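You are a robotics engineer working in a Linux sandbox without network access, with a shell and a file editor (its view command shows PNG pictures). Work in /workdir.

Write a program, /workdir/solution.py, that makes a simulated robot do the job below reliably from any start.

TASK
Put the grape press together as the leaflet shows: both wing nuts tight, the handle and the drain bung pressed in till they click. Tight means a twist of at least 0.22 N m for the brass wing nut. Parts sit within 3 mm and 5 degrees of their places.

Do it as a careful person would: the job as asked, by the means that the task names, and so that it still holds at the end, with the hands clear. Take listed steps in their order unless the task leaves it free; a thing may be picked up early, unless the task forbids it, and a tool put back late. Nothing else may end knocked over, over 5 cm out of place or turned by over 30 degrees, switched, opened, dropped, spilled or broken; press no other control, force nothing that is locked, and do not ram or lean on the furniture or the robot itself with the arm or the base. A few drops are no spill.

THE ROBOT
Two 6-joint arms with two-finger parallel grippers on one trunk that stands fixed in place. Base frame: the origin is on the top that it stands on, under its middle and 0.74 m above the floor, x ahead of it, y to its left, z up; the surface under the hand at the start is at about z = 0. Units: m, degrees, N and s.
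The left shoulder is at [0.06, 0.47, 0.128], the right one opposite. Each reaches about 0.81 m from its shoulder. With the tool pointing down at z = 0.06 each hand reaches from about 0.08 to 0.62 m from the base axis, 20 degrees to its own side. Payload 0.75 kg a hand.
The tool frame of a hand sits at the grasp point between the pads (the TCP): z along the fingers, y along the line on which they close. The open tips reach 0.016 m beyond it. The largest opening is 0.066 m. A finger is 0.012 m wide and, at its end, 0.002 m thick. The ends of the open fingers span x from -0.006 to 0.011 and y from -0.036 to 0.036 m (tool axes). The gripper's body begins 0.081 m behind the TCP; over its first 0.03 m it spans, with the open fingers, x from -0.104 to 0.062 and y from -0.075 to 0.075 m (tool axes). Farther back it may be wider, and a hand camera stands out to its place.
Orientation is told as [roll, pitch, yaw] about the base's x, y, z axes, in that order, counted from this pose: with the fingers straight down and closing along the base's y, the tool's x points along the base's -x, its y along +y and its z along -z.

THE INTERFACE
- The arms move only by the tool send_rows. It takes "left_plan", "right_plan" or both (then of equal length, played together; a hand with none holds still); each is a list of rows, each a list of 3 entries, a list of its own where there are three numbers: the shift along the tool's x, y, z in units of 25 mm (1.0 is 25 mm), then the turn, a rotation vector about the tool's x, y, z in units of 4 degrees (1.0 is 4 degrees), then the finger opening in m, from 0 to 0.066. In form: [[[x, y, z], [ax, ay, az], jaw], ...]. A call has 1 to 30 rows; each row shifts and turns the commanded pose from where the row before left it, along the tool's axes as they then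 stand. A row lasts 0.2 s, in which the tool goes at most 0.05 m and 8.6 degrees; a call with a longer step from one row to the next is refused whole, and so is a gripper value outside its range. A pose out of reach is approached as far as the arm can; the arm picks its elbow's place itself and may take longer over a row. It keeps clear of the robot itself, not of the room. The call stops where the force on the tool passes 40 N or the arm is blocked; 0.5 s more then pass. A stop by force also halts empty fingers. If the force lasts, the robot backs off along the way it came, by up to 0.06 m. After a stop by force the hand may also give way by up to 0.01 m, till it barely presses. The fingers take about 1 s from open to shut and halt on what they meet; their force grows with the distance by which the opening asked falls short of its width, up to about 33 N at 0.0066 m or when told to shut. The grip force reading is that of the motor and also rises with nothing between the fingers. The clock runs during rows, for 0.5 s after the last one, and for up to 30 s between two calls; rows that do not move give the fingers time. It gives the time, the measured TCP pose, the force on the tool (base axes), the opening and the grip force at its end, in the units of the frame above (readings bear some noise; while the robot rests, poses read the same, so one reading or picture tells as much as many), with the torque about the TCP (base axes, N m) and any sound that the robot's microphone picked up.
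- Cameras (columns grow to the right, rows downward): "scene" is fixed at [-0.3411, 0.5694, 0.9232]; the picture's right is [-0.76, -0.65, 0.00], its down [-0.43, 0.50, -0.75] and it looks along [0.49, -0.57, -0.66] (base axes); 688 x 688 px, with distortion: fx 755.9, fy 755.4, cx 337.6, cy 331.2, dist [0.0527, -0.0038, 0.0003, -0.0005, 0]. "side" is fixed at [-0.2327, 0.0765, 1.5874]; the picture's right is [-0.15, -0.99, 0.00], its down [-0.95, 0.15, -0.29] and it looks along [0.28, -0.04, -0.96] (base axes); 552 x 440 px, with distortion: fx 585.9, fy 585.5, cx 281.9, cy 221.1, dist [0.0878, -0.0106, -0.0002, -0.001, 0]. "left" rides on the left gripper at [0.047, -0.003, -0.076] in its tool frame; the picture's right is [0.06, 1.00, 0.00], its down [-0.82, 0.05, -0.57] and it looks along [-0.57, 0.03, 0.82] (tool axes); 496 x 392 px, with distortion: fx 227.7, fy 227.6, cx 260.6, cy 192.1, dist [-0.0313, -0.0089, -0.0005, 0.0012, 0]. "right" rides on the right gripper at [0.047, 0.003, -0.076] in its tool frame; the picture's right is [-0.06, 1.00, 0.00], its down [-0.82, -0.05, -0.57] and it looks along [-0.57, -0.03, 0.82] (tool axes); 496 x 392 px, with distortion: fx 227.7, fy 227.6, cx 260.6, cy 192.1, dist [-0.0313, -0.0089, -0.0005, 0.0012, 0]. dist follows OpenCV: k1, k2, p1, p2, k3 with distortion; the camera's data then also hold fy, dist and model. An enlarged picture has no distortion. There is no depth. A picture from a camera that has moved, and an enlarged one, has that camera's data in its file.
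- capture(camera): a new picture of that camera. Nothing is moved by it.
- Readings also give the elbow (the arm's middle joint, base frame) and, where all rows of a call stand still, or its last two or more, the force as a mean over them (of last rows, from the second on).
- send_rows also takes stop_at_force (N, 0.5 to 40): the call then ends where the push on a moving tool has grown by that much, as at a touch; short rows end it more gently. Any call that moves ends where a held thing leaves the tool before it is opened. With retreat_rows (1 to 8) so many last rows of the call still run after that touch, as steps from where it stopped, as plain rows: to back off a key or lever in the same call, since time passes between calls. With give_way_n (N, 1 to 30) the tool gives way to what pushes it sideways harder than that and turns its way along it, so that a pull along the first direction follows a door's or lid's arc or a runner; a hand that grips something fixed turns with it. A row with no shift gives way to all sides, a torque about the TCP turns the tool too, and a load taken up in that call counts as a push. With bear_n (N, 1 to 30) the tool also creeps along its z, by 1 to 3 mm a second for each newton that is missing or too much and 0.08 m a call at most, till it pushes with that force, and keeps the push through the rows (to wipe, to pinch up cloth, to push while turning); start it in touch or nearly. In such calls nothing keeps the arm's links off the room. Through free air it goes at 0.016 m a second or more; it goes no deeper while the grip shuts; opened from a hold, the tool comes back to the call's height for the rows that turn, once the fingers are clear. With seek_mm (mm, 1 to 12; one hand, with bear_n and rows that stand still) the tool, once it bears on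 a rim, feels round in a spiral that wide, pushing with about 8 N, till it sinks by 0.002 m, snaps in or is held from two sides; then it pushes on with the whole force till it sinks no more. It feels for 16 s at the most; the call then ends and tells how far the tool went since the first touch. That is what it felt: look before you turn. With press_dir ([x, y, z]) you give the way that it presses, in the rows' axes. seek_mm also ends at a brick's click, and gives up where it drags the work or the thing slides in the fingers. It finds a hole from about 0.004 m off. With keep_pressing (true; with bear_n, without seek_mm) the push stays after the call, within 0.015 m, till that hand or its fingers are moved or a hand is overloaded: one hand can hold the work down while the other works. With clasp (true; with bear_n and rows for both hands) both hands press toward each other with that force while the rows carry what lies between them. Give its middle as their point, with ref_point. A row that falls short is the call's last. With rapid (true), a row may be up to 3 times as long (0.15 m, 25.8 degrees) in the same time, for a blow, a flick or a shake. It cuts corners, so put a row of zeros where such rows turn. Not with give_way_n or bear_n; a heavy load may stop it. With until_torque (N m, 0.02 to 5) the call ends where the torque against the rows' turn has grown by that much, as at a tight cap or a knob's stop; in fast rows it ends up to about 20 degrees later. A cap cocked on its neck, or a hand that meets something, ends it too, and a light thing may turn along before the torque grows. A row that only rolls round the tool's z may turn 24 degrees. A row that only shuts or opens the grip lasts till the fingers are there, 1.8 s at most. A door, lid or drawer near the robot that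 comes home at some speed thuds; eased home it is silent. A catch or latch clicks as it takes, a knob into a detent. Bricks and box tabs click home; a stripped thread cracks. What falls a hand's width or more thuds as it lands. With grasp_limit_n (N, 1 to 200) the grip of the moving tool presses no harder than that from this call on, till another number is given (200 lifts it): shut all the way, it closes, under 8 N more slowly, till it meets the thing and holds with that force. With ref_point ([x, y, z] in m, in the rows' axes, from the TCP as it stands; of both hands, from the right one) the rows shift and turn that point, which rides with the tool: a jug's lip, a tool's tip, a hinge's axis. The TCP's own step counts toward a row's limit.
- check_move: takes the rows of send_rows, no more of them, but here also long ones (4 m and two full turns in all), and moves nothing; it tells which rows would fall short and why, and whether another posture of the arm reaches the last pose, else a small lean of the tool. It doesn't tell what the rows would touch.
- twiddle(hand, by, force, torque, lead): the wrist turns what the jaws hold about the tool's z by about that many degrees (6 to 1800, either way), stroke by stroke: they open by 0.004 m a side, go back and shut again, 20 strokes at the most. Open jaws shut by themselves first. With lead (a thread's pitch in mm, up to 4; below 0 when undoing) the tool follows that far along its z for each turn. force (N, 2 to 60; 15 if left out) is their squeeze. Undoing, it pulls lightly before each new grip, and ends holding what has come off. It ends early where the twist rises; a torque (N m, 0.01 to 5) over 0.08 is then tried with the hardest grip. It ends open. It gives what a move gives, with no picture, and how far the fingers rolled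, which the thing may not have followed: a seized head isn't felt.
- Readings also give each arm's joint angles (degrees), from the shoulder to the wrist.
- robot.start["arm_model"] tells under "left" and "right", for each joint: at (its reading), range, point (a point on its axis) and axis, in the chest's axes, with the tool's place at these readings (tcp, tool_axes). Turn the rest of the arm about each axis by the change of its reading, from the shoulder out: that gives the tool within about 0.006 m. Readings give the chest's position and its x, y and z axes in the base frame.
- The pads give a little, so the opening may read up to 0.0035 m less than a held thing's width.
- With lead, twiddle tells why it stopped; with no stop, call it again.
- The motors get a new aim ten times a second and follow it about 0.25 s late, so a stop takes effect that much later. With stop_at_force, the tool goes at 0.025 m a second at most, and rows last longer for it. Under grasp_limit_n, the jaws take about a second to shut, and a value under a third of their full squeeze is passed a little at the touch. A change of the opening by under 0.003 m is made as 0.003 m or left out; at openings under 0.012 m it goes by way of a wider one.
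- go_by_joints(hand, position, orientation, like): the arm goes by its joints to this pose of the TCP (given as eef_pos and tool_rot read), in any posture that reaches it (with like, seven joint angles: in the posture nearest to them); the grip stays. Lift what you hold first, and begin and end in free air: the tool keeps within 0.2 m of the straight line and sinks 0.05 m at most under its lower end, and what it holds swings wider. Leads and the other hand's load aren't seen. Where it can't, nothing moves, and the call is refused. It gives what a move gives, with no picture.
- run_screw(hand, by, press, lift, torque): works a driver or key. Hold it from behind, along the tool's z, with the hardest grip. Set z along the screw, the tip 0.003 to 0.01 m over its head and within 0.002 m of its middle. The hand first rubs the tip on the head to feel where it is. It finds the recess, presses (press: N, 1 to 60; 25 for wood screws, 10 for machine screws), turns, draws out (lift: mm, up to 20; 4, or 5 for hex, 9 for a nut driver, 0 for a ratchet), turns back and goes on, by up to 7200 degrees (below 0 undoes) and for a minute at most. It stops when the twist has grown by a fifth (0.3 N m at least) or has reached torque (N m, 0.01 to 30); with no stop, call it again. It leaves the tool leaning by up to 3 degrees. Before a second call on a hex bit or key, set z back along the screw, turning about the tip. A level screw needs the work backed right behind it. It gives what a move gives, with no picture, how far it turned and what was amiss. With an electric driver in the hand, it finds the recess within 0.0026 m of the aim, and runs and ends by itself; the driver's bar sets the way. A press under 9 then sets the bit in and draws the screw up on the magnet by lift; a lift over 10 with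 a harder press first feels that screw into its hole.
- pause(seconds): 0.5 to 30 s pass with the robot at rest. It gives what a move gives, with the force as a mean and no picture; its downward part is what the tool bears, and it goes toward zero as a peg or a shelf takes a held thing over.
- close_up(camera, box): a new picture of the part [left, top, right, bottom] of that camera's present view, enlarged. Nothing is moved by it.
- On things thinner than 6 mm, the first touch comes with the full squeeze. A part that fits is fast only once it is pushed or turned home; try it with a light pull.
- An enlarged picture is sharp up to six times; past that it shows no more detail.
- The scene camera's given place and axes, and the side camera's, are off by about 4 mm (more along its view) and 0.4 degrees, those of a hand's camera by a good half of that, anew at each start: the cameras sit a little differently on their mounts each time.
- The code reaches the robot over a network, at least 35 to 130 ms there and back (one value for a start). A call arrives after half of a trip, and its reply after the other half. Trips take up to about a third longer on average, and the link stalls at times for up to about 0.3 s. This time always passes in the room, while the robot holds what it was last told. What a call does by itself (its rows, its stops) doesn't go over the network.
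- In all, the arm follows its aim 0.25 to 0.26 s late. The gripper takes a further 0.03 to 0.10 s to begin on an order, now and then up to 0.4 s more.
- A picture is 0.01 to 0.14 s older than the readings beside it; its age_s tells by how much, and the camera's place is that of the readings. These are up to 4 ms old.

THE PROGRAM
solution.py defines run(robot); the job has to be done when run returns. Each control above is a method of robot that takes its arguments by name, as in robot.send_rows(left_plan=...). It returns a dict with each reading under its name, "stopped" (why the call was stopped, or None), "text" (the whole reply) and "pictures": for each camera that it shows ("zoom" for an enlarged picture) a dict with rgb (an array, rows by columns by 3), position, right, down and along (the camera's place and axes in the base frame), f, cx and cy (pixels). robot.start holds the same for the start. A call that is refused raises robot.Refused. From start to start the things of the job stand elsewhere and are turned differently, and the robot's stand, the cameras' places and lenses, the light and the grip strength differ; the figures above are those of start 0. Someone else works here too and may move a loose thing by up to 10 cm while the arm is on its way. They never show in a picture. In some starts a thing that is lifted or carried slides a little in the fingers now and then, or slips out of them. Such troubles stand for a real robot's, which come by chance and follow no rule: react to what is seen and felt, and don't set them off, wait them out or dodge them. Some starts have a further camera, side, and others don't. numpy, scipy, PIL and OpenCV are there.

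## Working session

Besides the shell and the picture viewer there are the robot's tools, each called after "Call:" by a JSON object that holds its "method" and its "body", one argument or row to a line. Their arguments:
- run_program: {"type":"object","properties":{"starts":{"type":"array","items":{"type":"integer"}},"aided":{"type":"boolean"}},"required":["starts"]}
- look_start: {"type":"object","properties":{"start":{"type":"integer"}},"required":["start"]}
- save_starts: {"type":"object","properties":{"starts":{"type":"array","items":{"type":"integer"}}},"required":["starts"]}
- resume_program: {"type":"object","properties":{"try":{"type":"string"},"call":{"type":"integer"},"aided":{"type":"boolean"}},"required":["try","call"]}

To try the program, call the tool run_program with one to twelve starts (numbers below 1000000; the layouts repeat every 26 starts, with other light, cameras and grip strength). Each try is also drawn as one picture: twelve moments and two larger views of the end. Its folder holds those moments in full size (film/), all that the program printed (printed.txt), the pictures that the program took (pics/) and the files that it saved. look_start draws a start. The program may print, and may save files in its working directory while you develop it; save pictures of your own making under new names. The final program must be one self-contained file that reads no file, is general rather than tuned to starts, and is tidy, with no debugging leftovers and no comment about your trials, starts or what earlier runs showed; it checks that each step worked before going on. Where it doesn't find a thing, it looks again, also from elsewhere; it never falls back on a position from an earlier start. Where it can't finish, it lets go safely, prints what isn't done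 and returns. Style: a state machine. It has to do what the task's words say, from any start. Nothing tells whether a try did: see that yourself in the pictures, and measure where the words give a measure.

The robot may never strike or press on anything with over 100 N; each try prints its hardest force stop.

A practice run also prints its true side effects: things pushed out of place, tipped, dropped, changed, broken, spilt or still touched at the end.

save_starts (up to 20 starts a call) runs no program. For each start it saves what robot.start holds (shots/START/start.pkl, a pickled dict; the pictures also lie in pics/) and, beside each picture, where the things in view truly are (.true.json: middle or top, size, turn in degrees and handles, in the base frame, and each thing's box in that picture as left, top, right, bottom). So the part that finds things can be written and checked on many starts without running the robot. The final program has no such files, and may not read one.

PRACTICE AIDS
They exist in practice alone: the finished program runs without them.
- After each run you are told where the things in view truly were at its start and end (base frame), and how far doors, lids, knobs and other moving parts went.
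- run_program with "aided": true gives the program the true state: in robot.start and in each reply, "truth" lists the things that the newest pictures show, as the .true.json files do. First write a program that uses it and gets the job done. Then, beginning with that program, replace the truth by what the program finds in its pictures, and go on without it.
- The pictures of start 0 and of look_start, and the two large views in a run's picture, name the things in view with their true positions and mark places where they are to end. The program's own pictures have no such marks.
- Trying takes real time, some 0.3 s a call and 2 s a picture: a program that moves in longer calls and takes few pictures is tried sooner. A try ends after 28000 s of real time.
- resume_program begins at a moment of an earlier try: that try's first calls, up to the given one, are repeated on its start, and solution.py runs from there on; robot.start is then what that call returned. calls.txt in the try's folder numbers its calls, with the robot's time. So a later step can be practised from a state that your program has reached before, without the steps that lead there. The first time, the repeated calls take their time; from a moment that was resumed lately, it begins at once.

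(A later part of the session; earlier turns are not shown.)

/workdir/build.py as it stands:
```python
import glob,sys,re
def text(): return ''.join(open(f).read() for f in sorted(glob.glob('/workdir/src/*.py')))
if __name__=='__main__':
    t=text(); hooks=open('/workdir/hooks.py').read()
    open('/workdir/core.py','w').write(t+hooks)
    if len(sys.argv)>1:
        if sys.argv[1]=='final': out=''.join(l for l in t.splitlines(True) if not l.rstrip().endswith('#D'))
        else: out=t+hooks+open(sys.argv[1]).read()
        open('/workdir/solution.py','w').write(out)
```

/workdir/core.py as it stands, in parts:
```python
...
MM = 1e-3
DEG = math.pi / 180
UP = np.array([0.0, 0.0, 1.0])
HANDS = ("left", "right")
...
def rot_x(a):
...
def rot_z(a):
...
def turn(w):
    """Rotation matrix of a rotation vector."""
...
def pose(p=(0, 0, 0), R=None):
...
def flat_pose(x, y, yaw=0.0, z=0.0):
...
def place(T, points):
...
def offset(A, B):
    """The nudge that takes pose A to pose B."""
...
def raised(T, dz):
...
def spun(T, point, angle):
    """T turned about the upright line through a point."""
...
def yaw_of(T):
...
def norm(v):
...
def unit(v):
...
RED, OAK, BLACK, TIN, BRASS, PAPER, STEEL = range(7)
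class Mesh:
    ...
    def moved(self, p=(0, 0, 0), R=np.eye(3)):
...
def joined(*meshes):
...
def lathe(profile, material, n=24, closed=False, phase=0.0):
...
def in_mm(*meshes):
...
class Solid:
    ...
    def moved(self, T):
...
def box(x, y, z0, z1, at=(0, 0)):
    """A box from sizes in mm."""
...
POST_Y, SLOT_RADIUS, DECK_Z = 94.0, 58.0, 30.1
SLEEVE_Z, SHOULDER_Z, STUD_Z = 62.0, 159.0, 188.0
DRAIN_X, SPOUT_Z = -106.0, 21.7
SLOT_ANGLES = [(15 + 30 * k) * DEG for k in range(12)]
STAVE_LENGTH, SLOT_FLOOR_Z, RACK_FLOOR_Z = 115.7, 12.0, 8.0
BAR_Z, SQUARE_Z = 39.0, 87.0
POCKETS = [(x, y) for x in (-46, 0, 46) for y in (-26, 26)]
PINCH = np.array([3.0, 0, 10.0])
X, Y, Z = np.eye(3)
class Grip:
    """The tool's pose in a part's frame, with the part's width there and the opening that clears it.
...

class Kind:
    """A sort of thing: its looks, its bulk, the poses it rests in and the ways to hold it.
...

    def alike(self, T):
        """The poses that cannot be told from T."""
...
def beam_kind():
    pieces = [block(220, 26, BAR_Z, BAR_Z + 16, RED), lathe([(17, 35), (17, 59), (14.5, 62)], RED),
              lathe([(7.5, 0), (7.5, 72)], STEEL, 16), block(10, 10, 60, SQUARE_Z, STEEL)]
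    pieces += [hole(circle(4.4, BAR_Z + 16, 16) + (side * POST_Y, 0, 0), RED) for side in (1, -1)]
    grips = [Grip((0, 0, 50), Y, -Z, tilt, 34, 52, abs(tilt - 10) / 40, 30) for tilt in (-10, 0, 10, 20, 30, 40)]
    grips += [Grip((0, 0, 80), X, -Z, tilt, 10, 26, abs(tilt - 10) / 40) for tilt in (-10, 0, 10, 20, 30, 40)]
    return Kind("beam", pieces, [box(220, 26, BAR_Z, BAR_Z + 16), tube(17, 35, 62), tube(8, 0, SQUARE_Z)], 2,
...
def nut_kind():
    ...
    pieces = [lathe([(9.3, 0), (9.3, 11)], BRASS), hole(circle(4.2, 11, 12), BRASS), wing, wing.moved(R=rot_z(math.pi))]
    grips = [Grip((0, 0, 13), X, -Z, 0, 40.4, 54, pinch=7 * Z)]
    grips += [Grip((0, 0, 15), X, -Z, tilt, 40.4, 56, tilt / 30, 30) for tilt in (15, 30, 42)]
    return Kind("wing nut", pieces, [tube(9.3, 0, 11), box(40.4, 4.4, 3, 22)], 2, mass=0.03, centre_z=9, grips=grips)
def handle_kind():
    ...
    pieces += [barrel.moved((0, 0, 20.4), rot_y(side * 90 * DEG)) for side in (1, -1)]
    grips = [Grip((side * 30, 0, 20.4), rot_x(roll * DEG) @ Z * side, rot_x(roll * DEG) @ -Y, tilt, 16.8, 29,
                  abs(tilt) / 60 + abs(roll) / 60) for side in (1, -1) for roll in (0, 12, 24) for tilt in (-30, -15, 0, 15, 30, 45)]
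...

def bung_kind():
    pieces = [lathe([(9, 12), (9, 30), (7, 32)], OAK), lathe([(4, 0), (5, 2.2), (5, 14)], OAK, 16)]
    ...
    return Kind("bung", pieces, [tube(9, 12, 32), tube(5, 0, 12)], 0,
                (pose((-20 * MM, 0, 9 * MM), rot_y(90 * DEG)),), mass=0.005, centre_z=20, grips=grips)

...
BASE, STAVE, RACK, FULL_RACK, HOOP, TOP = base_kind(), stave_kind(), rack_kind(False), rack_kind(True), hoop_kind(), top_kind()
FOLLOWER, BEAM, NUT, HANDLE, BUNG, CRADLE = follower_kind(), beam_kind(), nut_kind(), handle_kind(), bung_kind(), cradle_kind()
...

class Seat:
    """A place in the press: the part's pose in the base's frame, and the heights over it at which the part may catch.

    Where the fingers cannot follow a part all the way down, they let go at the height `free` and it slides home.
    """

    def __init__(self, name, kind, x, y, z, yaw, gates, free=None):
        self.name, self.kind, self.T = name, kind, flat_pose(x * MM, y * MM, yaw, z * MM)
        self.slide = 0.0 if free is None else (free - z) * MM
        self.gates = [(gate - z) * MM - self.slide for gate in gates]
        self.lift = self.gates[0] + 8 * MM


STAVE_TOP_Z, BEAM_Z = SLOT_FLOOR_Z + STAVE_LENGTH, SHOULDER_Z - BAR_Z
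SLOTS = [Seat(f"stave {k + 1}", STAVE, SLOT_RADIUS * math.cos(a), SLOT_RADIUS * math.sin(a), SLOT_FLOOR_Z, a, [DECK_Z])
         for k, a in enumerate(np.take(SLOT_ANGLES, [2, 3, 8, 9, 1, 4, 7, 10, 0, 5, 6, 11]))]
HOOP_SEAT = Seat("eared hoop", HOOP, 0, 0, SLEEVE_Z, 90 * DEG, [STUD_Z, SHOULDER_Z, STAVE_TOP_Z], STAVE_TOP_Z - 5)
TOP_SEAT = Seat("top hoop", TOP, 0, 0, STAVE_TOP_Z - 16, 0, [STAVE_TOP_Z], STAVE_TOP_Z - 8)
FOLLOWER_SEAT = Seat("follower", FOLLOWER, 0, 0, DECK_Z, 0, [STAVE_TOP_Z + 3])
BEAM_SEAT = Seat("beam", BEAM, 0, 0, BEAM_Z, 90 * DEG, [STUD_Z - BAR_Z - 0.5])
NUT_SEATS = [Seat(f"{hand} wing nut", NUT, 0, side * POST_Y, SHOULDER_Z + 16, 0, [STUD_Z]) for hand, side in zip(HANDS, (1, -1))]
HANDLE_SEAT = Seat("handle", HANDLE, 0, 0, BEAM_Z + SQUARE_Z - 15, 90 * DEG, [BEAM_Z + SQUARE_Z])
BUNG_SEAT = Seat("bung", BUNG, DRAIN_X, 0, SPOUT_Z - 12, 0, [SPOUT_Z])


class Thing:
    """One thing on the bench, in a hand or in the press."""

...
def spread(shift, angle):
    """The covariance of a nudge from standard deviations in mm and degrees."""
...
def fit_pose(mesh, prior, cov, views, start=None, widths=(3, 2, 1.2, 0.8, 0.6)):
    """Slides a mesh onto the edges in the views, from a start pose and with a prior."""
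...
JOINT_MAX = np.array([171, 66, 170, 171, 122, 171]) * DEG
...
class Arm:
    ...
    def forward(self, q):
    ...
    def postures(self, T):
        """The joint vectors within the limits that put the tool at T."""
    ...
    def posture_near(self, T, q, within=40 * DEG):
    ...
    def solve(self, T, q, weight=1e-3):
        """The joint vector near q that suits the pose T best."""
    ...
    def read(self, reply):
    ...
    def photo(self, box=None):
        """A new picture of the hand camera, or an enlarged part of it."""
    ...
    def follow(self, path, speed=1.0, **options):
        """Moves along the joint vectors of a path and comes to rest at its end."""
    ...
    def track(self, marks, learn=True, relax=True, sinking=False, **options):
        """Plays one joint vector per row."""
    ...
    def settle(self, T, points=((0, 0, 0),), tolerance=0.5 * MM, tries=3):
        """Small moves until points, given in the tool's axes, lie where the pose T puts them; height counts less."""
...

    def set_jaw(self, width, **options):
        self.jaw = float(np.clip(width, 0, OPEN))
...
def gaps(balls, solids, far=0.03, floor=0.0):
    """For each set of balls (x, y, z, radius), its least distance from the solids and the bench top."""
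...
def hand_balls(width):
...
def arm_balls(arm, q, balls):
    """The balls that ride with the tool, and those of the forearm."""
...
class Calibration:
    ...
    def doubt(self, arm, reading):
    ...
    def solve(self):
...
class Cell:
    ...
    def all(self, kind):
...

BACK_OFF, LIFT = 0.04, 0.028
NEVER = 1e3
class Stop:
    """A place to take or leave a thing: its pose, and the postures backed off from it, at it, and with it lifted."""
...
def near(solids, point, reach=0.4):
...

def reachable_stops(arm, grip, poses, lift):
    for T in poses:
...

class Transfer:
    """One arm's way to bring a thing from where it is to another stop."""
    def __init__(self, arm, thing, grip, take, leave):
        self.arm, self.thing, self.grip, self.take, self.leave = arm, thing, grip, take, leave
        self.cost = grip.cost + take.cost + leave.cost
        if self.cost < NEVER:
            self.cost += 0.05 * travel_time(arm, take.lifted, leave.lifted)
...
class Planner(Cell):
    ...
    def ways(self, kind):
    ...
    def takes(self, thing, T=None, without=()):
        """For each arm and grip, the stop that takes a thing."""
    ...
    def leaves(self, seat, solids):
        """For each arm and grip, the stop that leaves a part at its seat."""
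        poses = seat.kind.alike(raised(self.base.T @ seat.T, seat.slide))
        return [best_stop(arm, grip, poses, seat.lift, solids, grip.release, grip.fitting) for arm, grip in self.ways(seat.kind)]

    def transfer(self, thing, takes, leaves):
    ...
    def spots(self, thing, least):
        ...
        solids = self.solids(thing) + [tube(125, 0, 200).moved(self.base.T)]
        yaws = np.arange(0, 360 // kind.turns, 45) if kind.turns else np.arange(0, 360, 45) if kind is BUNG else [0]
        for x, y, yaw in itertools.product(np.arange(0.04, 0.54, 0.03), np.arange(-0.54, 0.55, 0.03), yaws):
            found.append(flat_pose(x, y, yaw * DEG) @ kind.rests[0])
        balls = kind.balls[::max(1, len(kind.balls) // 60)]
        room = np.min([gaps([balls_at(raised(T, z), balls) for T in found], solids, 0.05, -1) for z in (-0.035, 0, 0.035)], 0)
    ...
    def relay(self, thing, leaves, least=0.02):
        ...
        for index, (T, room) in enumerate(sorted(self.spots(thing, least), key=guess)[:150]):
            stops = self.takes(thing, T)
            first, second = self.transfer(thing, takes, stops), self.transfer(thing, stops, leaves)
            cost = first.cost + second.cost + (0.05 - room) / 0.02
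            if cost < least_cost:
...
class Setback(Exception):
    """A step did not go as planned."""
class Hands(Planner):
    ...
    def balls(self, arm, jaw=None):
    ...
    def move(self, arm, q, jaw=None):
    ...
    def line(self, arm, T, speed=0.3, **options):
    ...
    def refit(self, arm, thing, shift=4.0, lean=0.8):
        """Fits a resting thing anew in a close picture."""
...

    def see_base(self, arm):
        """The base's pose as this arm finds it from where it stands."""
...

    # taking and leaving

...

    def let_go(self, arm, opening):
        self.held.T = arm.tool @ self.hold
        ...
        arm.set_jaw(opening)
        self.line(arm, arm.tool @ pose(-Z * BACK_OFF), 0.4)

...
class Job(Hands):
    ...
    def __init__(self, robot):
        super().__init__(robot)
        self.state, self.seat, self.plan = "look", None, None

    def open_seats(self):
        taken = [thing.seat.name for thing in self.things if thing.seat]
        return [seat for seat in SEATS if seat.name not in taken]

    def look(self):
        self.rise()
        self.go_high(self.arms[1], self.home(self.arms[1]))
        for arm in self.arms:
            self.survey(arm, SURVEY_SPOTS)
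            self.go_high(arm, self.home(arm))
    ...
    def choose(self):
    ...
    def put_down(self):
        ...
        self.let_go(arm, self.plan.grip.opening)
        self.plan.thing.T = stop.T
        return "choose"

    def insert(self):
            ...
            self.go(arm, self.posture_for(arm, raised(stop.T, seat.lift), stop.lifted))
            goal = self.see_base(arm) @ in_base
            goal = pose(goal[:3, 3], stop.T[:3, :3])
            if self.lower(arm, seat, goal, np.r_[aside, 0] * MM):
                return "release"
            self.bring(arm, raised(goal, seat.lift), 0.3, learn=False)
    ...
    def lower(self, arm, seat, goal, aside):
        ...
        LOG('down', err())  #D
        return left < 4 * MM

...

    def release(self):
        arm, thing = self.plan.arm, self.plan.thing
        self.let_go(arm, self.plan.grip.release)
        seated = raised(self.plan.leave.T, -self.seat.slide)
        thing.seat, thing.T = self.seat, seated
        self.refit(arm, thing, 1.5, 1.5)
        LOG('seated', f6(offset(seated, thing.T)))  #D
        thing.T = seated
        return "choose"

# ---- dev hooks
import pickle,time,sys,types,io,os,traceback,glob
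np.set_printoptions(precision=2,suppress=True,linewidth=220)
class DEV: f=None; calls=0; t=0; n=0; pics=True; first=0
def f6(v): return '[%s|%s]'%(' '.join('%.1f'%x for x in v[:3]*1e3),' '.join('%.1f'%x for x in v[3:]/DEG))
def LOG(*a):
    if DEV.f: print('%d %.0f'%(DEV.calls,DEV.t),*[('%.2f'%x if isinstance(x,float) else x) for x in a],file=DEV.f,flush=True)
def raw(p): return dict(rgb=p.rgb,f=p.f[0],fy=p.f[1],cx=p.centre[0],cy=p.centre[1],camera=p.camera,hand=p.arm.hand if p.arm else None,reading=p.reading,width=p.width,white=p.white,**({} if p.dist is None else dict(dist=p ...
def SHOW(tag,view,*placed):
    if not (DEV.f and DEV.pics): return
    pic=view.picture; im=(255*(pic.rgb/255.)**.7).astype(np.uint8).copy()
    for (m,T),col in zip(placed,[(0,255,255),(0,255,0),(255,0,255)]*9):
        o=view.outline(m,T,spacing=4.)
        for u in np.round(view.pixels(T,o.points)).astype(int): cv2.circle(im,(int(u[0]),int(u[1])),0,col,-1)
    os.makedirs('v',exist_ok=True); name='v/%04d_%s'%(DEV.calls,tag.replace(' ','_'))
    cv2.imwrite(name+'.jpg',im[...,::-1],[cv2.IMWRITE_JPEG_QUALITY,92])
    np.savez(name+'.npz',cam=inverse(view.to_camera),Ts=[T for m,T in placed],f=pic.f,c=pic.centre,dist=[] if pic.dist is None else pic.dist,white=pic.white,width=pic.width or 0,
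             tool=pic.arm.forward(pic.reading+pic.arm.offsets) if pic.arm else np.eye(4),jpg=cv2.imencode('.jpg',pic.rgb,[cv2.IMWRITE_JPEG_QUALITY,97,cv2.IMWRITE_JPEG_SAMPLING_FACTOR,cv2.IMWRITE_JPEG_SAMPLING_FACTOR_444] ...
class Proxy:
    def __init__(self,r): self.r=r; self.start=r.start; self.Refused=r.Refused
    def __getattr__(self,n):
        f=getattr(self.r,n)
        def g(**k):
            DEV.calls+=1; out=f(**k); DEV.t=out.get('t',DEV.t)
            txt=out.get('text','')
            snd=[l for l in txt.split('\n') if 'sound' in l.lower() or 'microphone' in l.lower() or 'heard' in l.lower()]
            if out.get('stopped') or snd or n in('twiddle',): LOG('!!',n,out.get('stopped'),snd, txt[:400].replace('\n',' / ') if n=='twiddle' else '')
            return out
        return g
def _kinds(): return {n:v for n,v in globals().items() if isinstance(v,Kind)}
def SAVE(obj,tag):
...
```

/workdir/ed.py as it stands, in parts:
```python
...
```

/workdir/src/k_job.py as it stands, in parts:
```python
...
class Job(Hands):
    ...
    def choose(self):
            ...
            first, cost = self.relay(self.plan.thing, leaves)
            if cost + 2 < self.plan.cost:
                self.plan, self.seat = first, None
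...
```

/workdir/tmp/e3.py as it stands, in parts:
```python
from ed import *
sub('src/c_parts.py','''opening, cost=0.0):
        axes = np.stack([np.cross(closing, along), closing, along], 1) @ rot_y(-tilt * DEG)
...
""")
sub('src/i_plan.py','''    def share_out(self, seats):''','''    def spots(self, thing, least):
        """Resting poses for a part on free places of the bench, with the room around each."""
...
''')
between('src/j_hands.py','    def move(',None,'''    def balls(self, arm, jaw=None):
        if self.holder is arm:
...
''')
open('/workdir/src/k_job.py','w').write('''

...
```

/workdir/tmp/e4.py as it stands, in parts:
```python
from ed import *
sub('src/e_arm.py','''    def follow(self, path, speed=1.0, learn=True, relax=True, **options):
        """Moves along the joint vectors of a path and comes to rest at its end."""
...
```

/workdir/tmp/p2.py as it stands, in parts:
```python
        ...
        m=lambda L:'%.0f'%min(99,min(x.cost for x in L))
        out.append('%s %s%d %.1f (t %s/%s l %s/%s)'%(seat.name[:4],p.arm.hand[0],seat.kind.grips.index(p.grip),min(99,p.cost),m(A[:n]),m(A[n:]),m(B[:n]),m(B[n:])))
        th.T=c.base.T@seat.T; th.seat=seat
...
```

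View /workdir/tmp/a.png

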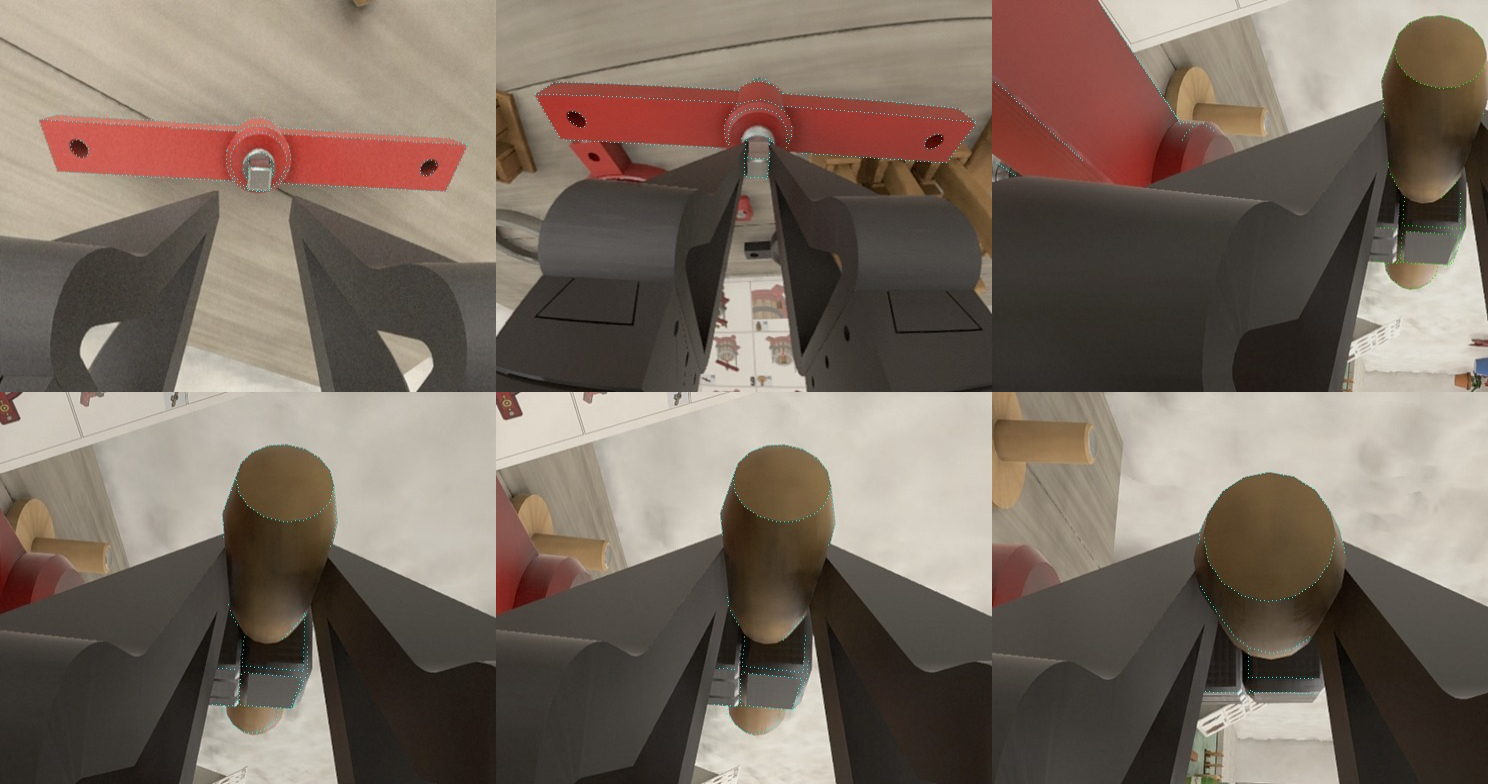

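```bash
cd /workdir; cat runs/028_start2/log.txt | cut -c1-200; ./lg 027_start2 200 | tail -22
```

```text
0 0 resume (0.12000000000002331, '/workdir/runs/027_start2/s/0522_started.pkl')
527 942 at [-0.3 0.0 1.3|0.1 0.0 0.0] w39.5 rolled 179 [-0.36, 0.46, 0.06] [0.6, 1.1, 0.2] w39.5
530 945   nut [-0.05 -0.18  5.91] [ 0.64  0.43 -0.34]
533 953 at [-0.2 0.5 0.9|0.1 -0.1 0.2] w39.5 rolled 180 [0.2, -0.16, 0.09] [-3.0, -4.7, -0.8] w39.5
536 956   nut [0.09 0.08 5.48] [0.69 0.41 0.48]
539 964 at [-0.5 -0.3 -0.6|0.0 -0.0 0.0] w39.5 rolled 180 [-0.32, 0.48, 0.0] [-0.4, -0.7, 0.5] w39.5
542 968   nut [0.1  0.01 4.73] [ 0.66  0.44 -0.58]
545 975 at [-0.2 -0.2 0.4|-0.0 -0.0 0.2] w39.5 rolled 180 [0.0, 0.06, 0.08] [-1.7, -0.9, -0.3] w39.5
548 979   nut [0.11 0.02 4.12] [ 0.71  0.46 -0.53]
551 987 at [-0.4 0.1 0.8|-0.1 -0.0 -0.1] w39.5 rolled 179 [0.06, 0.04, 0.08] [-2.4, -3.6, 1.1] w39.5
554 990   nut [ 0.07 -0.11  3.57] [0.73 0.56 0.11]
559 1001 at [0.4 0.8 0.8|0.2 -0.2 -0.4] w39.5 rolled 179 [0.13, -0.15, 0.06] [-2.8, -4.0, 0.2] w39.5
562 1004   nut [0.29 0.07 2.95] [ 0.73  0.55 -1.57]
565 1012 at [0.4 0.1 1.1|0.1 -0.3 0.1] w39.5 rolled 179 [-0.08, 0.09, 0.09] [-0.3, 0.5, 0.4] w39.5
568 1015   nut [ 0.15 -0.16  2.28] [ 0.63  0.59 -1.15]
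572 1024 at [0.0 -0.0 0.6|0.0 -0.1 0.0] w39.5 rolled 179 [-0.24, 0.31, 0.04] [1.5, 1.4, 0.1] w39.5
575 1028   nut [-0.05 -0.02  1.73] [ 0.75  0.59 -0.06]
578 1034 at [0.2 -0.2 1.2|0.2 0.1 0.1] w39.5 rolled 179 [-0.34, 0.41, 0.05] [3.3, 3.0, 3.2] w39.5
581 1038   nut [-0.07 -0.19  1.13] [ 0.65  0.6  -0.56]
584 1046 at [0.0 -0.0 0.9|0.1 0.1 0.1] w39.5 rolled 179 [-0.26, 0.23, 0.06] [2.4, 2.6, 5.4] w39.5
587 1050   nut [-0.14 -0.13  0.28] [ 0.6   0.53 -0.09]
590 1058 !! send_rows stopped in row 18 (right hand): the torque grew by the amount asked; the commanded pose is now the measured one [] 
590 1058 at [0.1 -0.3 0.5|-0.2 -0.2 0.1] w39.5 rolled 177 [-0.27, 0.13, -0.36] [-0.5, 1.5, 1.4] w39.5
590 1058 ["right joints allow a turn about the tool's z of: [60.0, -290.0]", 'stopped in row 18 (right hand): the torque grew by the amount asked; the commanded pose is now the measured one']
591 1059 +2deg: 177.0 [-0.26, 0.21, 0.17] w39.5
592 1060 +2deg: 178.4 [-0.09, 0.18, 0.38] w39.5
593 1061 +2deg: 180.2 [0.16, 0.03, 0.43] w39.5
594 1062 +2deg: 182.1 [0.3, -0.1, 0.44] w39.5
595 1063 +2deg: 184.1 [0.15, -0.34, 0.46] w39.5
495 898 hold wing nut [-0.9 0.5 1.3|0.4 -0.2 -0.1] 0.66 511 w 39.50
496 898 base [-1.2 0.3 0.6|-0.1 -0.0 -0.1] 0.56 185
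496 898 hold [-1.2 0.5 21.8|0.0 0.0 0.0] [ 49.71   0.16  91.75   0.05  87.93 -70.62]
499 903 over [-0.8 -0.4 3.3|-0.0 0.1 -0.1] F[-0.8 -0.3 -2. ] T[-0.29, 0.09, -0.02] w39.5
501 904 hold wing nut [2.2 0.1 -0.6|-0.3 10.5 0.6] 0.73 525 w 39.50
501 904 touch [1.8 0.3 -1.4|-8.8 -5.1 -0.4] F[ 7.8 11.   9.7] T[-0.19, 0.35, 0.0] w39.5
504 912 hold wing nut [0.8 -0.3 -0.8|1.4 -1.4 1.4] 0.60 547 w 39.50
504 912 sway [1.6 -0.5 -6.8|1.0 0.7 -1.5] F[-3.8 -3.7  0.5] T[0.08, -0.13, -0.02] w39.5
506 919 hold wing nut [-0.3 -0.2 -0.0|0.8 -1.3 -0.2] 0.57 525 w 39.50
506 919 sway [1.8 -0.8 -6.4|0.9 0.6 -0.0] F[-5.4 -6.6 -4.6] T[0.32, -0.12, -0.01] w39.5
509 921 turn [-1.1 -1.2 -6.7|-4.3 5.5 -46.9] F[-3.2 -3.3 -2.3] T[0.13, -0.34, 0.03] w39.2
510 922 turn [-2.0 -0.1 -6.8|-9.5 10.2 -94.4] F[-2.7 -5.1 -2.3] T[0.22, 0.31, 0.09] w38.8
511 924 turn [-2.1 1.6 -8.3|-15.3 14.9 -141.6] F[-2.1 -2.  -4.6] T[0.54, -0.03, 0.09] w39.2
512 925 turn [-1.5 1.9 -11.3|18.5 -15.8 166.8] F[ 1.2  1.1 -2.3] T[-0.13, -0.02, 0.14] w38.1
513 925 hold wing nut [-2.9 1.1 -3.8|-4.2 -13.7 -2.5] 0.47 514 w 38.10
513 925 turned [0.6 -0.4 -7.9|4.2 -0.6 171.1] F[ 1.2  1.1 -2.3] T[-0.13, -0.02, 0.14] w38.1
518 928 refit wing nut [0.7 0.0 0.2|-0.9 -2.4 -0.2] 0.59 652
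518 928 free [1.3 -0.4 -7.7|0.5 0.5 170.9]
522 931 refit wing nut [0.4 -0.3 0.3|1.4 0.0 0.5] 0.57 700
522 931 back [1.7 -0.7 -7.4|0.7 -1.6 171.4] [0.1 0.1 -3.7|4.5 6.7 -1.6]
523 958 !! twiddle the grip shut on nothing [] t: 957.9 / left_eef_pos: [0.3116, 0.4322, 0.3527] / left_tool_rot: [-2.0, -10.3, -1.3] / left_force: [0.2, -0.1, 0.0] / left_mean force: [-0.14, -0.1, -0
523 958 t: 957.9 / left_eef_pos: [0.3116, 0.4322, 0.3527] / left_tool_rot: [-2.0, -10.3, -1.3] / left_force: [0.2, -0.1, 0.0] / left_mean force: [-0.14, -0.1, -0.04] / left_ft_torque: [-0.01, 0.01, 0.
```

```bash
cd /workdir && cat > tmp/e.py <<'EOF'
from ed import *
p='src/c_parts.py'
between(p,"class Kind:","    def alike",'''def presses(height):
    """Ways to set the shut fingertips on a part's top."""
    return [Grip((0, 0, height), closing, -Z, tilt, 0, 0, abs(tilt) / 30, pinch=TIP)
            for closing in (X, Y) for tilt in (-15, -8, 0, 8, 15, 25)]


class Kind:
    """A sort of thing: its looks, its bulk, the poses it rests in and the ways to hold it.

    `turns` tells how often it looks the same in one turn about its z axis; 0 stands for round.
    It is set down in the pose `set_down`, from which it settles into the first of its `rests`.
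    """

    def __init__(self, name, pieces, solids, turns, rests=(np.eye(4),), mass=0.0, centre_z=0.0, grips=(),
                 set_down=None, presses=()):
        self.name, self.mesh, self.solids, self.turns, self.rests = name, in_mm(*pieces), solids, turns, rests
        self.mass, self.centre, self.grips, self.presses = mass, Z * centre_z * MM, grips, presses
        self.set_down = rests[0] if set_down is None else set_down
        a, b = (self.mesh.corners[self.mesh.edges[:, k]] for k in (0, 1))
        points = np.vstack([np.linspace(u, v, 2 + int(norm(v - u) / 0.007)) for u, v in zip(a, b)])
        points = points[np.argsort(-np.linalg.norm(points - self.centre, axis=1))]
        points = points[np.unique(np.round(points / 0.007), axis=0, return_index=True)[1]]
        self.balls = np.column_stack([points, np.zeros(len(points))])
        self.radius = float(np.linalg.norm(points - self.centre, axis=1).max())

''')
sub(p,"PINCH = np.array([3.0, 0, 10.0])","PINCH, TIP = np.array([3.0, 0, 10.0]), np.array([2.2, 0, 16.0])")
sub(p,"lathe([(7.5, 0), (7.5, 72)], STEEL, 16)","lathe([(7.5, 0), (7.5, SPINDLE_Z)], STEEL, 16)")
sub(p,"BAR_Z, SQUARE_Z = 39.0, 87.0","BAR_Z, SPINDLE_Z, SQUARE_Z = 39.0, 73.0, 87.0")
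sub(p,"    grips += [Grip((0, 0, 80), X, -Z, tilt, 10, 26, abs(tilt - 10) / 40) for tilt in (-10, 0, 10, 20, 30, 40)]",
"""    grips += [Grip((0, 0, SPINDLE_Z + 8.6 + abs(tilt) / 13), X, -Z, tilt, 10, 26, abs(tilt - 5) / 40)
              for tilt in (-10, 0, 10, 20, 30, 40)]""")
sub(p,"""    grips = [Grip((0, 0, 13), X, -Z, 0, 40.4, 54, pinch=7 * Z)]
""","""    grips = [Grip((0, 0, 13), X, -Z, tilt, 40.4, 54, abs(tilt) / 4, pinch=7 * Z) for tilt in (0, 4, -4)]
""")
between(p,"    grips = [Grip((side * 30, 0, 20.4)","def bung_kind",'''    grips = [Grip((0, 0, 14), Y, -Z, tilt, 24, 40, abs(tilt - 5) / 40) for tilt in (-10, 0, 10, 20, 30)]
    grips += [Grip((end * 30, 0, 20.4), rot_x(24 * DEG) @ Z * end * side, rot_x(24 * DEG) @ -Y, tilt * side, 16.8, 29,
                   abs(tilt) / 60, 30) for end in (1, -1) for side in (1, -1) for tilt in (-8, 8, 25)]
    edge = Y * 12 * MM
    return Kind("handle", pieces, [box(24, 24, 0, 30), box(108, 16, 12.4, 28.4)], 2,
                (np.eye(4), pose((0, 18 * MM, 12 * MM), rot_x(90 * DEG))), mass=0.08, centre_z=18, grips=grips,
                set_down=pose(-edge, rot_x(16 * DEG)) @ pose(edge), presses=presses(30.2))


''')
sub(p,"mass=0.005, centre_z=20, grips=grips)","mass=0.005, centre_z=20, grips=grips,\n                presses=presses(32))")
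between(p,"class Seat:","class Thing",'''class Seat:
    """A place in the press: the part's pose in the base's frame, and the heights over it at which the part may catch.

    Where a part is not put all the way down in one go, the first stretch ends at the height `free`.
    """

    def __init__(self, name, kind, x, y, z, yaw, gates, free=None):
        self.name, self.kind, self.T = name, kind, flat_pose(x * MM, y * MM, yaw, z * MM)
        self.slide = 0.0 if free is None else (free - z) * MM
        self.gates = [(gate - z) * MM - self.slide for gate in gates]
        self.lift = self.gates[0] + (5 if kind is NUT else 8) * MM


STAVE_TOP_Z, BEAM_Z = SLOT_FLOOR_Z + STAVE_LENGTH, SHOULDER_Z - BAR_Z
SLOTS = [Seat(f"stave {k + 1}", STAVE, SLOT_RADIUS * math.cos(a), SLOT_RADIUS * math.sin(a), SLOT_FLOOR_Z, a, [DECK_Z])
         for k, a in enumerate(np.take(SLOT_ANGLES, [2, 3, 8, 9, 1, 4, 7, 10, 0, 5, 6, 11]))]
HOOP_SEAT = Seat("eared hoop", HOOP, 0, 0, SLEEVE_Z, 90 * DEG, [STUD_Z, SHOULDER_Z, STAVE_TOP_Z], STAVE_TOP_Z - 5)
TOP_SEAT = Seat("top hoop", TOP, 0, 0, STAVE_TOP_Z - 16, 0, [STAVE_TOP_Z], STAVE_TOP_Z - 8)
FOLLOWER_SEAT = Seat("follower", FOLLOWER, 0, 0, DECK_Z, 0, [STAVE_TOP_Z + 3])
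BEAM_SEAT = Seat("beam", BEAM, 0, 0, BEAM_Z, 90 * DEG, [STUD_Z - BAR_Z - 0.5])
NUT_SEATS = [Seat(f"{hand} wing nut", NUT, 0, side * POST_Y, SHOULDER_Z + 16, 0, [STUD_Z], STUD_Z - 6.5)
             for hand, side in zip(HANDS, (1, -1))]
HANDLE_SEAT = Seat("handle", HANDLE, 0, 0, BEAM_Z + SPINDLE_Z, 90 * DEG, [BEAM_Z + SQUARE_Z])
BUNG_SEAT = Seat("bung", BUNG, DRAIN_X, 0, SPOUT_Z - 12, 0, [SPOUT_Z])


''')
p='src/i_plan.py'
between(p,"def reachable_stops","class Transfer",'''def reachable_stops(arm, grip, poses, lift, back_off, roll):
    for T in poses:
        tool = T @ grip.T
        for at in arm.postures(tool) if tool[2, 2] < 0.1 else ():
            back = arm.posture_near(tool @ pose(-Z * back_off), at)
            lifted = arm.posture_near(raised(tool, lift), at, 60 * DEG)
            if back is not None and lifted is not None and at[5] + roll < JOINT_MAX[5]:
                cost = max(map(arm.strain, (back, at, lifted)))
                if cost < 5:
                    yield Stop(cost, T, back, at, lifted)


def best_stop(arm, grip, poses, lift, solids, opening, surcharge=0.0, back_off=BACK_OFF, roll=0.0):
    """The easiest stop for a thing at one of the poses among the solids, with some roll of the wrist to spare."""
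    best, open_hand, shut_hand = Stop(), hand_balls(opening), hand_balls(grip.width)
    for stop in sorted(reachable_stops(arm, grip, poses, lift, back_off, roll), key=lambda stop: stop.cost):
        if stop.cost >= best.cost:
            break
        tool = stop.T @ grip.T
        sweep = [arm_balls(arm, q, open_hand) for q in np.linspace(stop.at, stop.back, 4)]
        sweep += [arm_balls(arm, arm.solve(raised(tool, s * lift), stop.at + s * (stop.lifted - stop.at)), shut_hand)
                  for s in np.linspace(0, 1, 2 + int(lift / 0.02))[1:]]
        room = min(gaps(sweep, near(solids, tool[:3, 3]), 0.01, floor=-0.005).min(), gaps(sweep[:1], []).min() * 3)
        stop.cost += (max(0.0, 0.009 - room) / 0.004) ** 2
        if room > 1.5 * MM and stop.cost < best.cost:
            best = stop
    best.cost += surcharge
    return best


''')
sub(p,"BACK_OFF, LIFT = 0.04, 0.028","BACK_OFF, NUT_BACK_OFF, LIFT, STROKE = 0.04, 0.014, 0.028, 180 * DEG")
sub(p,"""        poses = seat.kind.alike(raised(self.base.T @ seat.T, seat.slide))
        return [best_stop(arm, grip, poses, seat.lift, solids, grip.release, grip.fitting) for arm, grip in self.ways(seat.kind)]
""","""        T = raised(self.base.T @ seat.T, seat.slide)
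        poses, options = seat.kind.alike(T), {}
        if seat.kind is NUT:
            poses = [T @ flat_pose(0, 0, yaw * DEG) for yaw in range(0, 360, 15)]
            options = dict(back_off=NUT_BACK_OFF, roll=STROKE + 12 * DEG)
        return [best_stop(arm, grip, poses, seat.lift, solids, grip.release, grip.fitting, **options)
                for arm, grip in self.ways(seat.kind)]
""")
between(p,"        yaws = np.arange(0, 360 // kind.turns","        balls = kind.balls[::max",'''        yaws = range(0, 360 if kind in (BUNG, HANDLE) else 180 if kind.turns else 1, 45)
        for x, y, yaw in itertools.product(np.arange(0.1, 0.54, 0.03), np.arange(-0.54, 0.55, 0.03), yaws):
            found.append(flat_pose(x, y, yaw * DEG) @ kind.rests[0])
''')
between(p,"            stops = self.takes(thing, T)","            cost = first.cost",'''            stops = downs = self.takes(thing, T)
            if thing.kind.set_down is not thing.kind.rests[0]:
                downs = self.takes(thing, T @ thing.kind.set_down)
            first, second = self.transfer(thing, takes, downs), self.transfer(thing, stops, leaves)
            first.rest = T
''')
sub(p,"        self.cost = grip.cost + take.cost + leave.cost\n","        self.cost, self.rest = grip.cost + take.cost + leave.cost, None\n")
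p='src/j_hands.py'
between(p,"    def see_base","    # taking and leaving",'''    def see_press(self, arm):
        """The base's pose as this arm finds it from where it stands; the beam shows it too, once it is on."""
        picture, calibration = arm.photo(), self.calibration
        beams = [beam for beam in self.all(BEAM) if beam.seat]
        mesh = joined(BASE.mesh, *[BEAM.mesh.moved(BEAM_SEAT.T[:3, 3], BEAM_SEAT.T[:3, :3]) for _ in beams])
        blockers = self.blockers(self.base, self.held, *beams)
        if self.holder is arm:
            blockers.append((self.held.kind.mesh, arm.tool @ self.hold))
        view, prior = self.view(picture, blockers), calibration.base
        fit = fit_pose(mesh, prior, calibration.doubt(arm, picture.reading) + spread(0.8, 0.15), [view])
        LOG('base', f6(offset(prior, fit.T)), fit.share, fit.count, 'sd', f6(np.sqrt(np.diag(fit.cov))))  #D
        SHOW('base', view, (mesh, fit.T))  #D
        return fit.T if fit.share > 0.4 and fit.count > 80 else prior

''')
sub(p,"""        self.line(arm, arm.tool @ pose(-Z * BACK_OFF), 0.4)""","""        if back_off:
            self.line(arm, arm.tool @ pose(-Z * back_off), 0.4)""")
sub(p,"def let_go(self, arm, opening):","def let_go(self, arm, opening, back_off=BACK_OFF):")
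p='src/e_arm.py'
sub(p,"    def set_jaw(",'''    def roll(self, angle, step, **options):
        """Turns the tool about its own z axis; tells whether that ended early."""
        count = math.ceil(abs(angle) / step - 1e-6)
        row = [[0, 0, 0], [0, 0, angle / count / (4 * DEG)], self.jaw]
        self.read(self.robot.send_rows(**{self.hand + "_plan": [row] * count}, **options))
        self.aim = self.forward(self.reading) if self.reply["stopped"] else self.aim @ pose(R=rot_z(angle))
        return self.reply["stopped"]

    @property
    def twist(self):
        """The torque that works against a turn of the tool about its z axis."""
        return -float(np.dot(self.reply[self.hand + "_ft_torque"], self.forward(self.reading)[:3, 2]))

    def set_jaw(''')
p='src/k_job.py'
sub(p,'self.state, self.seat, self.plan = "look", None, None','self.state, self.seat, self.plan, self.finished = "look", None, None, []')
between(p,"    def open_seats","    def look",'''    def open_seats(self):
        return [seat for seat in SEATS if seat.name not in self.finished]

    @property
    def part(self):
        """The part that is at the present seat."""
        return next((thing for thing in self.things if thing.seat is self.seat), None)

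''')
sub(p,"        self.plan.thing.T = stop.T\n","        self.plan.thing.T = self.plan.rest\n")
sub(p,"self.see_base(arm)","self.see_press(arm)")
sub(p,'''                return "release"''','''                return "start_thread" if seat.kind is NUT else "release"''')
sub(p,"        return left < 4 * MM","        return left < 4 * MM or bool(seat.kind.presses)")
between(p,"    def release",None,'''    def release(self):
        arm, thing = self.plan.arm, self.plan.thing
        self.let_go(arm, self.plan.grip.release)
        seated = raised(self.plan.leave.T, -self.seat.slide)
        thing.seat = self.seat
        if thing.kind.presses:
            self.refit(arm, thing, 1.5, 1.5)
            LOG('left at', f6(offset(seated, thing.T)))  #D
            return "press"
        thing.T = seated
        self.refit(arm, thing, 1.5, 1.5)
        LOG('seated', f6(offset(seated, thing.T)))  #D
        thing.T = seated
        self.finished.append(self.seat.name)
        return "choose"

    def start_thread(self):
        arm, nut = self.plan.arm, self.plan.thing
        arm.push = -UP * 2, self.hold[:3, 3]
        arm.follow([arm.q, arm.q], learn=False)
        arm.push = None
        axis, before = place(arm.tool, self.hold[:3, 3]), arm.q[5]
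        arm.roll(STROKE, 10 * DEG)
        self.let_go(arm, 0.054, 0)
        nut.seat, nut.T = self.seat, flat_pose(*axis[:2], yaw_of(nut.T), axis[2])
        arm.roll(before - arm.q[5], 20 * DEG)
        return "screw"

    def over_nut(self, arm, nut):
        """The posture in which a stroke begins: upright, or leaning a little where the arm is stretched."""
        T = flat_pose(*nut.T[:2, 3], yaw_of(nut.T), nut.T[2, 3])
        pinch, outward = place(T, Z * 13 * MM), unit((T[:3, 3] - arm.shoulder) * (1, 1, 0))
        for lean in range(5):
            leaning = pose(pinch, turn(np.cross(outward, UP) * lean * DEG)) @ pose(-pinch)
            found = [q for alike in NUT.alike(T) for q in arm.postures(leaning @ alike @ NUT.grips[0].T)
                     if q[4] > 0 and q[5] + STROKE < JOINT_MAX[5]]
            if found and (found[0][2] > 50 * DEG or lean == 4):
                return min(found, key=lambda q: abs(q[5] + STROKE / 2))
        raise Setback("the wing nut is out of reach")

    def screw(self):
        arm, nut = self.plan.arm, self.part
        for _ in range(24):
            want = nut.T  #D
            self.refit(arm, nut, 1.5, 1.0)
            LOG('nut', (nut.T[:3, 3] - (self.base.T @ self.seat.T)[:3, 3]) * 1e3, offset(want, nut.T)[3:] / DEG)  #D
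            q = self.over_nut(arm, nut)
            arm.follow([arm.q, q], 0.6)
            arm.settle(arm.forward(q), tolerance=0.8 * MM, tries=1)
            arm.set_jaw(0)
            before = arm.q[5]
            stopped = arm.roll(STROKE, 10 * DEG, until_torque=0.15)
            LOG('rolled %.0f' % ((arm.q[5] - before) / DEG), 'twist', arm.twist, arm.force, arm.reply[arm.hand + '_ft_torque'], 'w', arm.width * 1e3, 'q3', arm.q[2] / DEG)  #D
            if stopped:
                for _ in range(14):
                    arm.roll(2 * DEG, 1 * DEG)
                    LOG('+2: %.1f' % ((arm.q[5] - before) / DEG), arm.twist, arm.width * 1e3)  #D
                    if arm.twist > 0.52:
                        break
            nut.T = spun(nut.T, nut.T[:3, 3], before - arm.q[5])
            arm.set_jaw(0.054)
            if stopped:
                want = nut.T  #D
                self.refit(arm, nut, 1.5, 1.0)
                LOG('tight', (nut.T[:3, 3] - (self.base.T @ self.seat.T)[:3, 3]) * 1e3, offset(want, nut.T)[3:] / DEG)  #D
                self.finished.append(self.seat.name)
                return "choose"
            arm.roll(before - arm.q[5], 20 * DEG)
        raise Setback(f"the {self.seat.name} does not get tight")

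    def press(self):
        part = self.part
        solids = self.solids(part)
        stop, arm, grip = min(((best_stop(arm, grip, part.kind.alike(part.T), LIFT, solids, 0.0, grip.cost), arm, grip)
                               for arm in self.arms for grip in part.kind.presses), key=lambda way: way[0].cost)
        LOG('press', arm.hand, part.kind.presses.index(grip), stop.cost, stop.at / DEG)  #D
        tip = TIP * MM
        self.move(arm, stop.lifted, 0.04)
        self.refit(arm, part, 1.5, 2)
        arm.set_jaw(0)
        tool = pose(place(part.T @ grip.T, tip), (stop.T @ grip.T)[:3, :3]) @ pose(-tip)
        arm.settle(raised(tool, 4 * MM), tip[None])
        self.line(arm, raised(tool, -1 * MM), 0.12, learn=False)
        q = arm.solve(tool, arm.q)
        for force in range(3, 31, 3):
            arm.push = -UP * force, tip
            arm.track(np.array([q, q]), learn=False, relax=False, sinking=True)
            LOG(force, (place(arm.tool, tip) - place(tool, tip)) * 1e3, arm.force, [l for l in arm.reply['text'].split('\\n') if not l.startswith(('left', 'right', 'chest', 't:'))])  #D
        arm.push = None
        self.line(arm, raised(tool, LIFT), learn=False)
        arm.set_jaw(0.04)
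        self.refit(arm, part, 3, 2)
        LOG('pressed', f6(offset(self.base.T @ self.seat.T, part.T)))  #D
        self.finished.append(self.seat.name)
        return "choose"
''')
EOF
./py tmp/e.py
cat > x_13.py <<'EOF'

def run(robot):
    robot=begin(robot); c=Job(robot); SEATS[:]=[BEAM_SEAT,HANDLE_SEAT,BUNG_SEAT] if 0 else [BUNG_SEAT,BEAM_SEAT]+NUT_SEATS+[HANDLE_SEAT]
    try:
        while c.state!='done': c.state=getattr(c,c.state)()
    except Exception: LOG(traceback.format_exc())
EOF
cat > tmp/p3.py <<'EOF'
from dev import *
import core,time
for s in [int(a) for a in sys.argv[1:]] or LAY:
    c=found_cell(s); t=time.time(); out=[]
    while c.open_seats() and len(out)<30:
        t0=time.time()
        try: c.choose()
        except Setback as e:
            out.append('FAIL '+str(e)); th=c.plan.thing; th.seat=c.seat; th.T=c.base.T@c.seat.T; c.finished.append(c.seat.name); continue
        p=c.plan; p.thing.T=p.rest if c.seat is None else raised(p.leave.T,-c.seat.slide); p.thing.seat=c.seat
        if c.seat is None: out.append('[relay %s %s%d %.1f (%.2f,%.2f) %.0fs]'%(p.thing.kind.name,p.arm.hand[0],p.thing.kind.grips.index(p.grip),p.cost,*p.leave.T[:2,3],time.time()-t0))
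        else:
            c.finished.append(c.seat.name)
            if c.seat.kind is not STAVE or p.cost>3.5: out.append('%s %s%d %.1f'%(c.seat.name[:4],p.arm.hand[0],p.thing.kind.grips.index(p.grip),p.cost))
    print(s,'%.0fs'%(time.time()-t),' | '.join(out),flush=True)
EOF
python3 build.py x_13.py; (./py tmp/p3.py 2 3 5 6 7 9 > tmp/o1.txt 2>&1 &) ; timeout 570 ./py tmp/p3.py 12 14 16 19 22 23; cat tmp/o1.txt
```

```text
Traceback (most recent call last):
  File "/workdir/tmp/p3.py", line 7, in <module>
    try: c.choose()
         ~~~~~~~~^^
  File "/workdir/core.py", line 1902, in choose
    if self.plan.cost >= NEVER:
       ^^^^^^^^^^^^^^
AttributeError: 'NoneType' object has no attribute 'cost'
```

```bash
cd /workdir && pkill -f p3.py; ./py - <<'EOF'
from ed import *
sub('src/k_job.py',"if cost + 2 < self.plan.cost:","if first and cost + 2 < self.plan.cost:")
EOF
python3 build.py x_13.py; (./py tmp/p3.py 2 3 5 6 7 9 > tmp/o1.txt 2>&1 &) ; timeout 570 ./py tmp/p3.py 12 14 16 19 22 23; cat tmp/o1.txt
```

```text
12 99s [relay beam l7 0.2 (0.10,0.03) 1s] | stav l5 5.2 | eare l2 3.8 | top  r0 1.6 | foll r2 0.2 | beam r7 0.2 | FAIL no way to fit the left wing nut | righ r0 0.1 | FAIL no way to fit the handle | bung r3 0.7
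14 51s [relay beam l6 0.5 (0.49,0.33) 1s] | eare l3 2.5 | top  r4 1.7 | foll r2 0.8 | beam l11 1.0 | [relay wing nut r0 1.4 (0.10,-0.06) 1s] | left l0 0.1 | righ r0 0.2 | FAIL no way to fit the handle | bung r5 0.9
16 47s eare l3 2.4 | top  l2 2.1 | [relay follower r2 0.2 (0.13,-0.03) 1s] | foll l2 0.1 | beam l8 0.3 | [relay wing nut r0 0.4 (0.13,0.00) 1s] | left l0 0.1 | righ r2 4.0 | FAIL no way to fit the handle | bung r5 1.5
19 95s eare l0 2.5 | top  r2 2.3 | [relay follower r4 0.7 (0.10,0.15) 2s] | foll l2 0.1 | beam l7 0.3 | [relay wing nut r3 0.9 (0.13,0.00) 1s] | left l0 0.1 | righ r1 4.3 | FAIL no way to fit the handle | FAIL no way to fit the bung
22 107s [relay beam l2 0.1 (0.49,0.54) 1s] | stav r4 5.3 | eare l0 2.5 | top  r2 2.3 | [relay follower r2 0.2 (0.13,-0.03) 2s] | foll l2 0.1 | beam l8 0.3 | [relay wing nut r0 0.5 (0.13,0.00) 1s] | left l0 0.1 | righ r2 4.6 | FAIL no way to fit the handle | FAIL no way to fit the bung
23 52s stav r4 5.8 | eare l3 2.5 | top  r2 2.4 | [relay follower r4 0.7 (0.10,0.15) 2s] | foll l2 0.1 | beam l7 0.3 | [relay wing nut r0 0.9 (0.13,0.00) 1s] | left l0 0.1 | righ r2 5.3 | FAIL no way to fit the handle | bung r5 1.0
2 94s eare l2 3.7 | top  r4 1.7 | foll r2 0.2 | [relay beam l7 0.3 (0.10,-0.03) 1s] | beam r7 0.2 | FAIL no way to fit the left wing nut | righ r0 0.1 | FAIL no way to fit the handle | bung r3 0.7
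3 87s [relay beam r2 0.2 (0.37,-0.51) 1s] | eare l2 3.7 | top  r3 1.6 | foll r2 0.2 | beam r7 0.3 | left r2 2.7 | righ r0 0.1 | FAIL no way to fit the handle | bung r3 0.7
5 158s eare l2 3.7 | top  r3 1.6 | foll r2 0.2 | [relay beam l2 0.1 (0.40,0.06) 1s] | beam r10 0.7 | left r1 2.5 | righ r0 0.2 | FAIL no way to fit the handle | FAIL no way to fit the bung
6 107s [relay stave l2 0.1 (0.22,0.00) 2s] | [relay stave l1 0.3 (0.10,-0.03) 2s] | eare r3 2.9 | top  r0 1.6 | foll r2 0.3 | [relay beam l2 0.1 (0.34,0.03) 1s] | beam r9 0.5 | [relay wing nut r4 1.9 (0.37,-0.33) 2s] | left r0 0.1 | righ r0 0.1 | FAIL no way to fit the handle | bung r3 0.9
```

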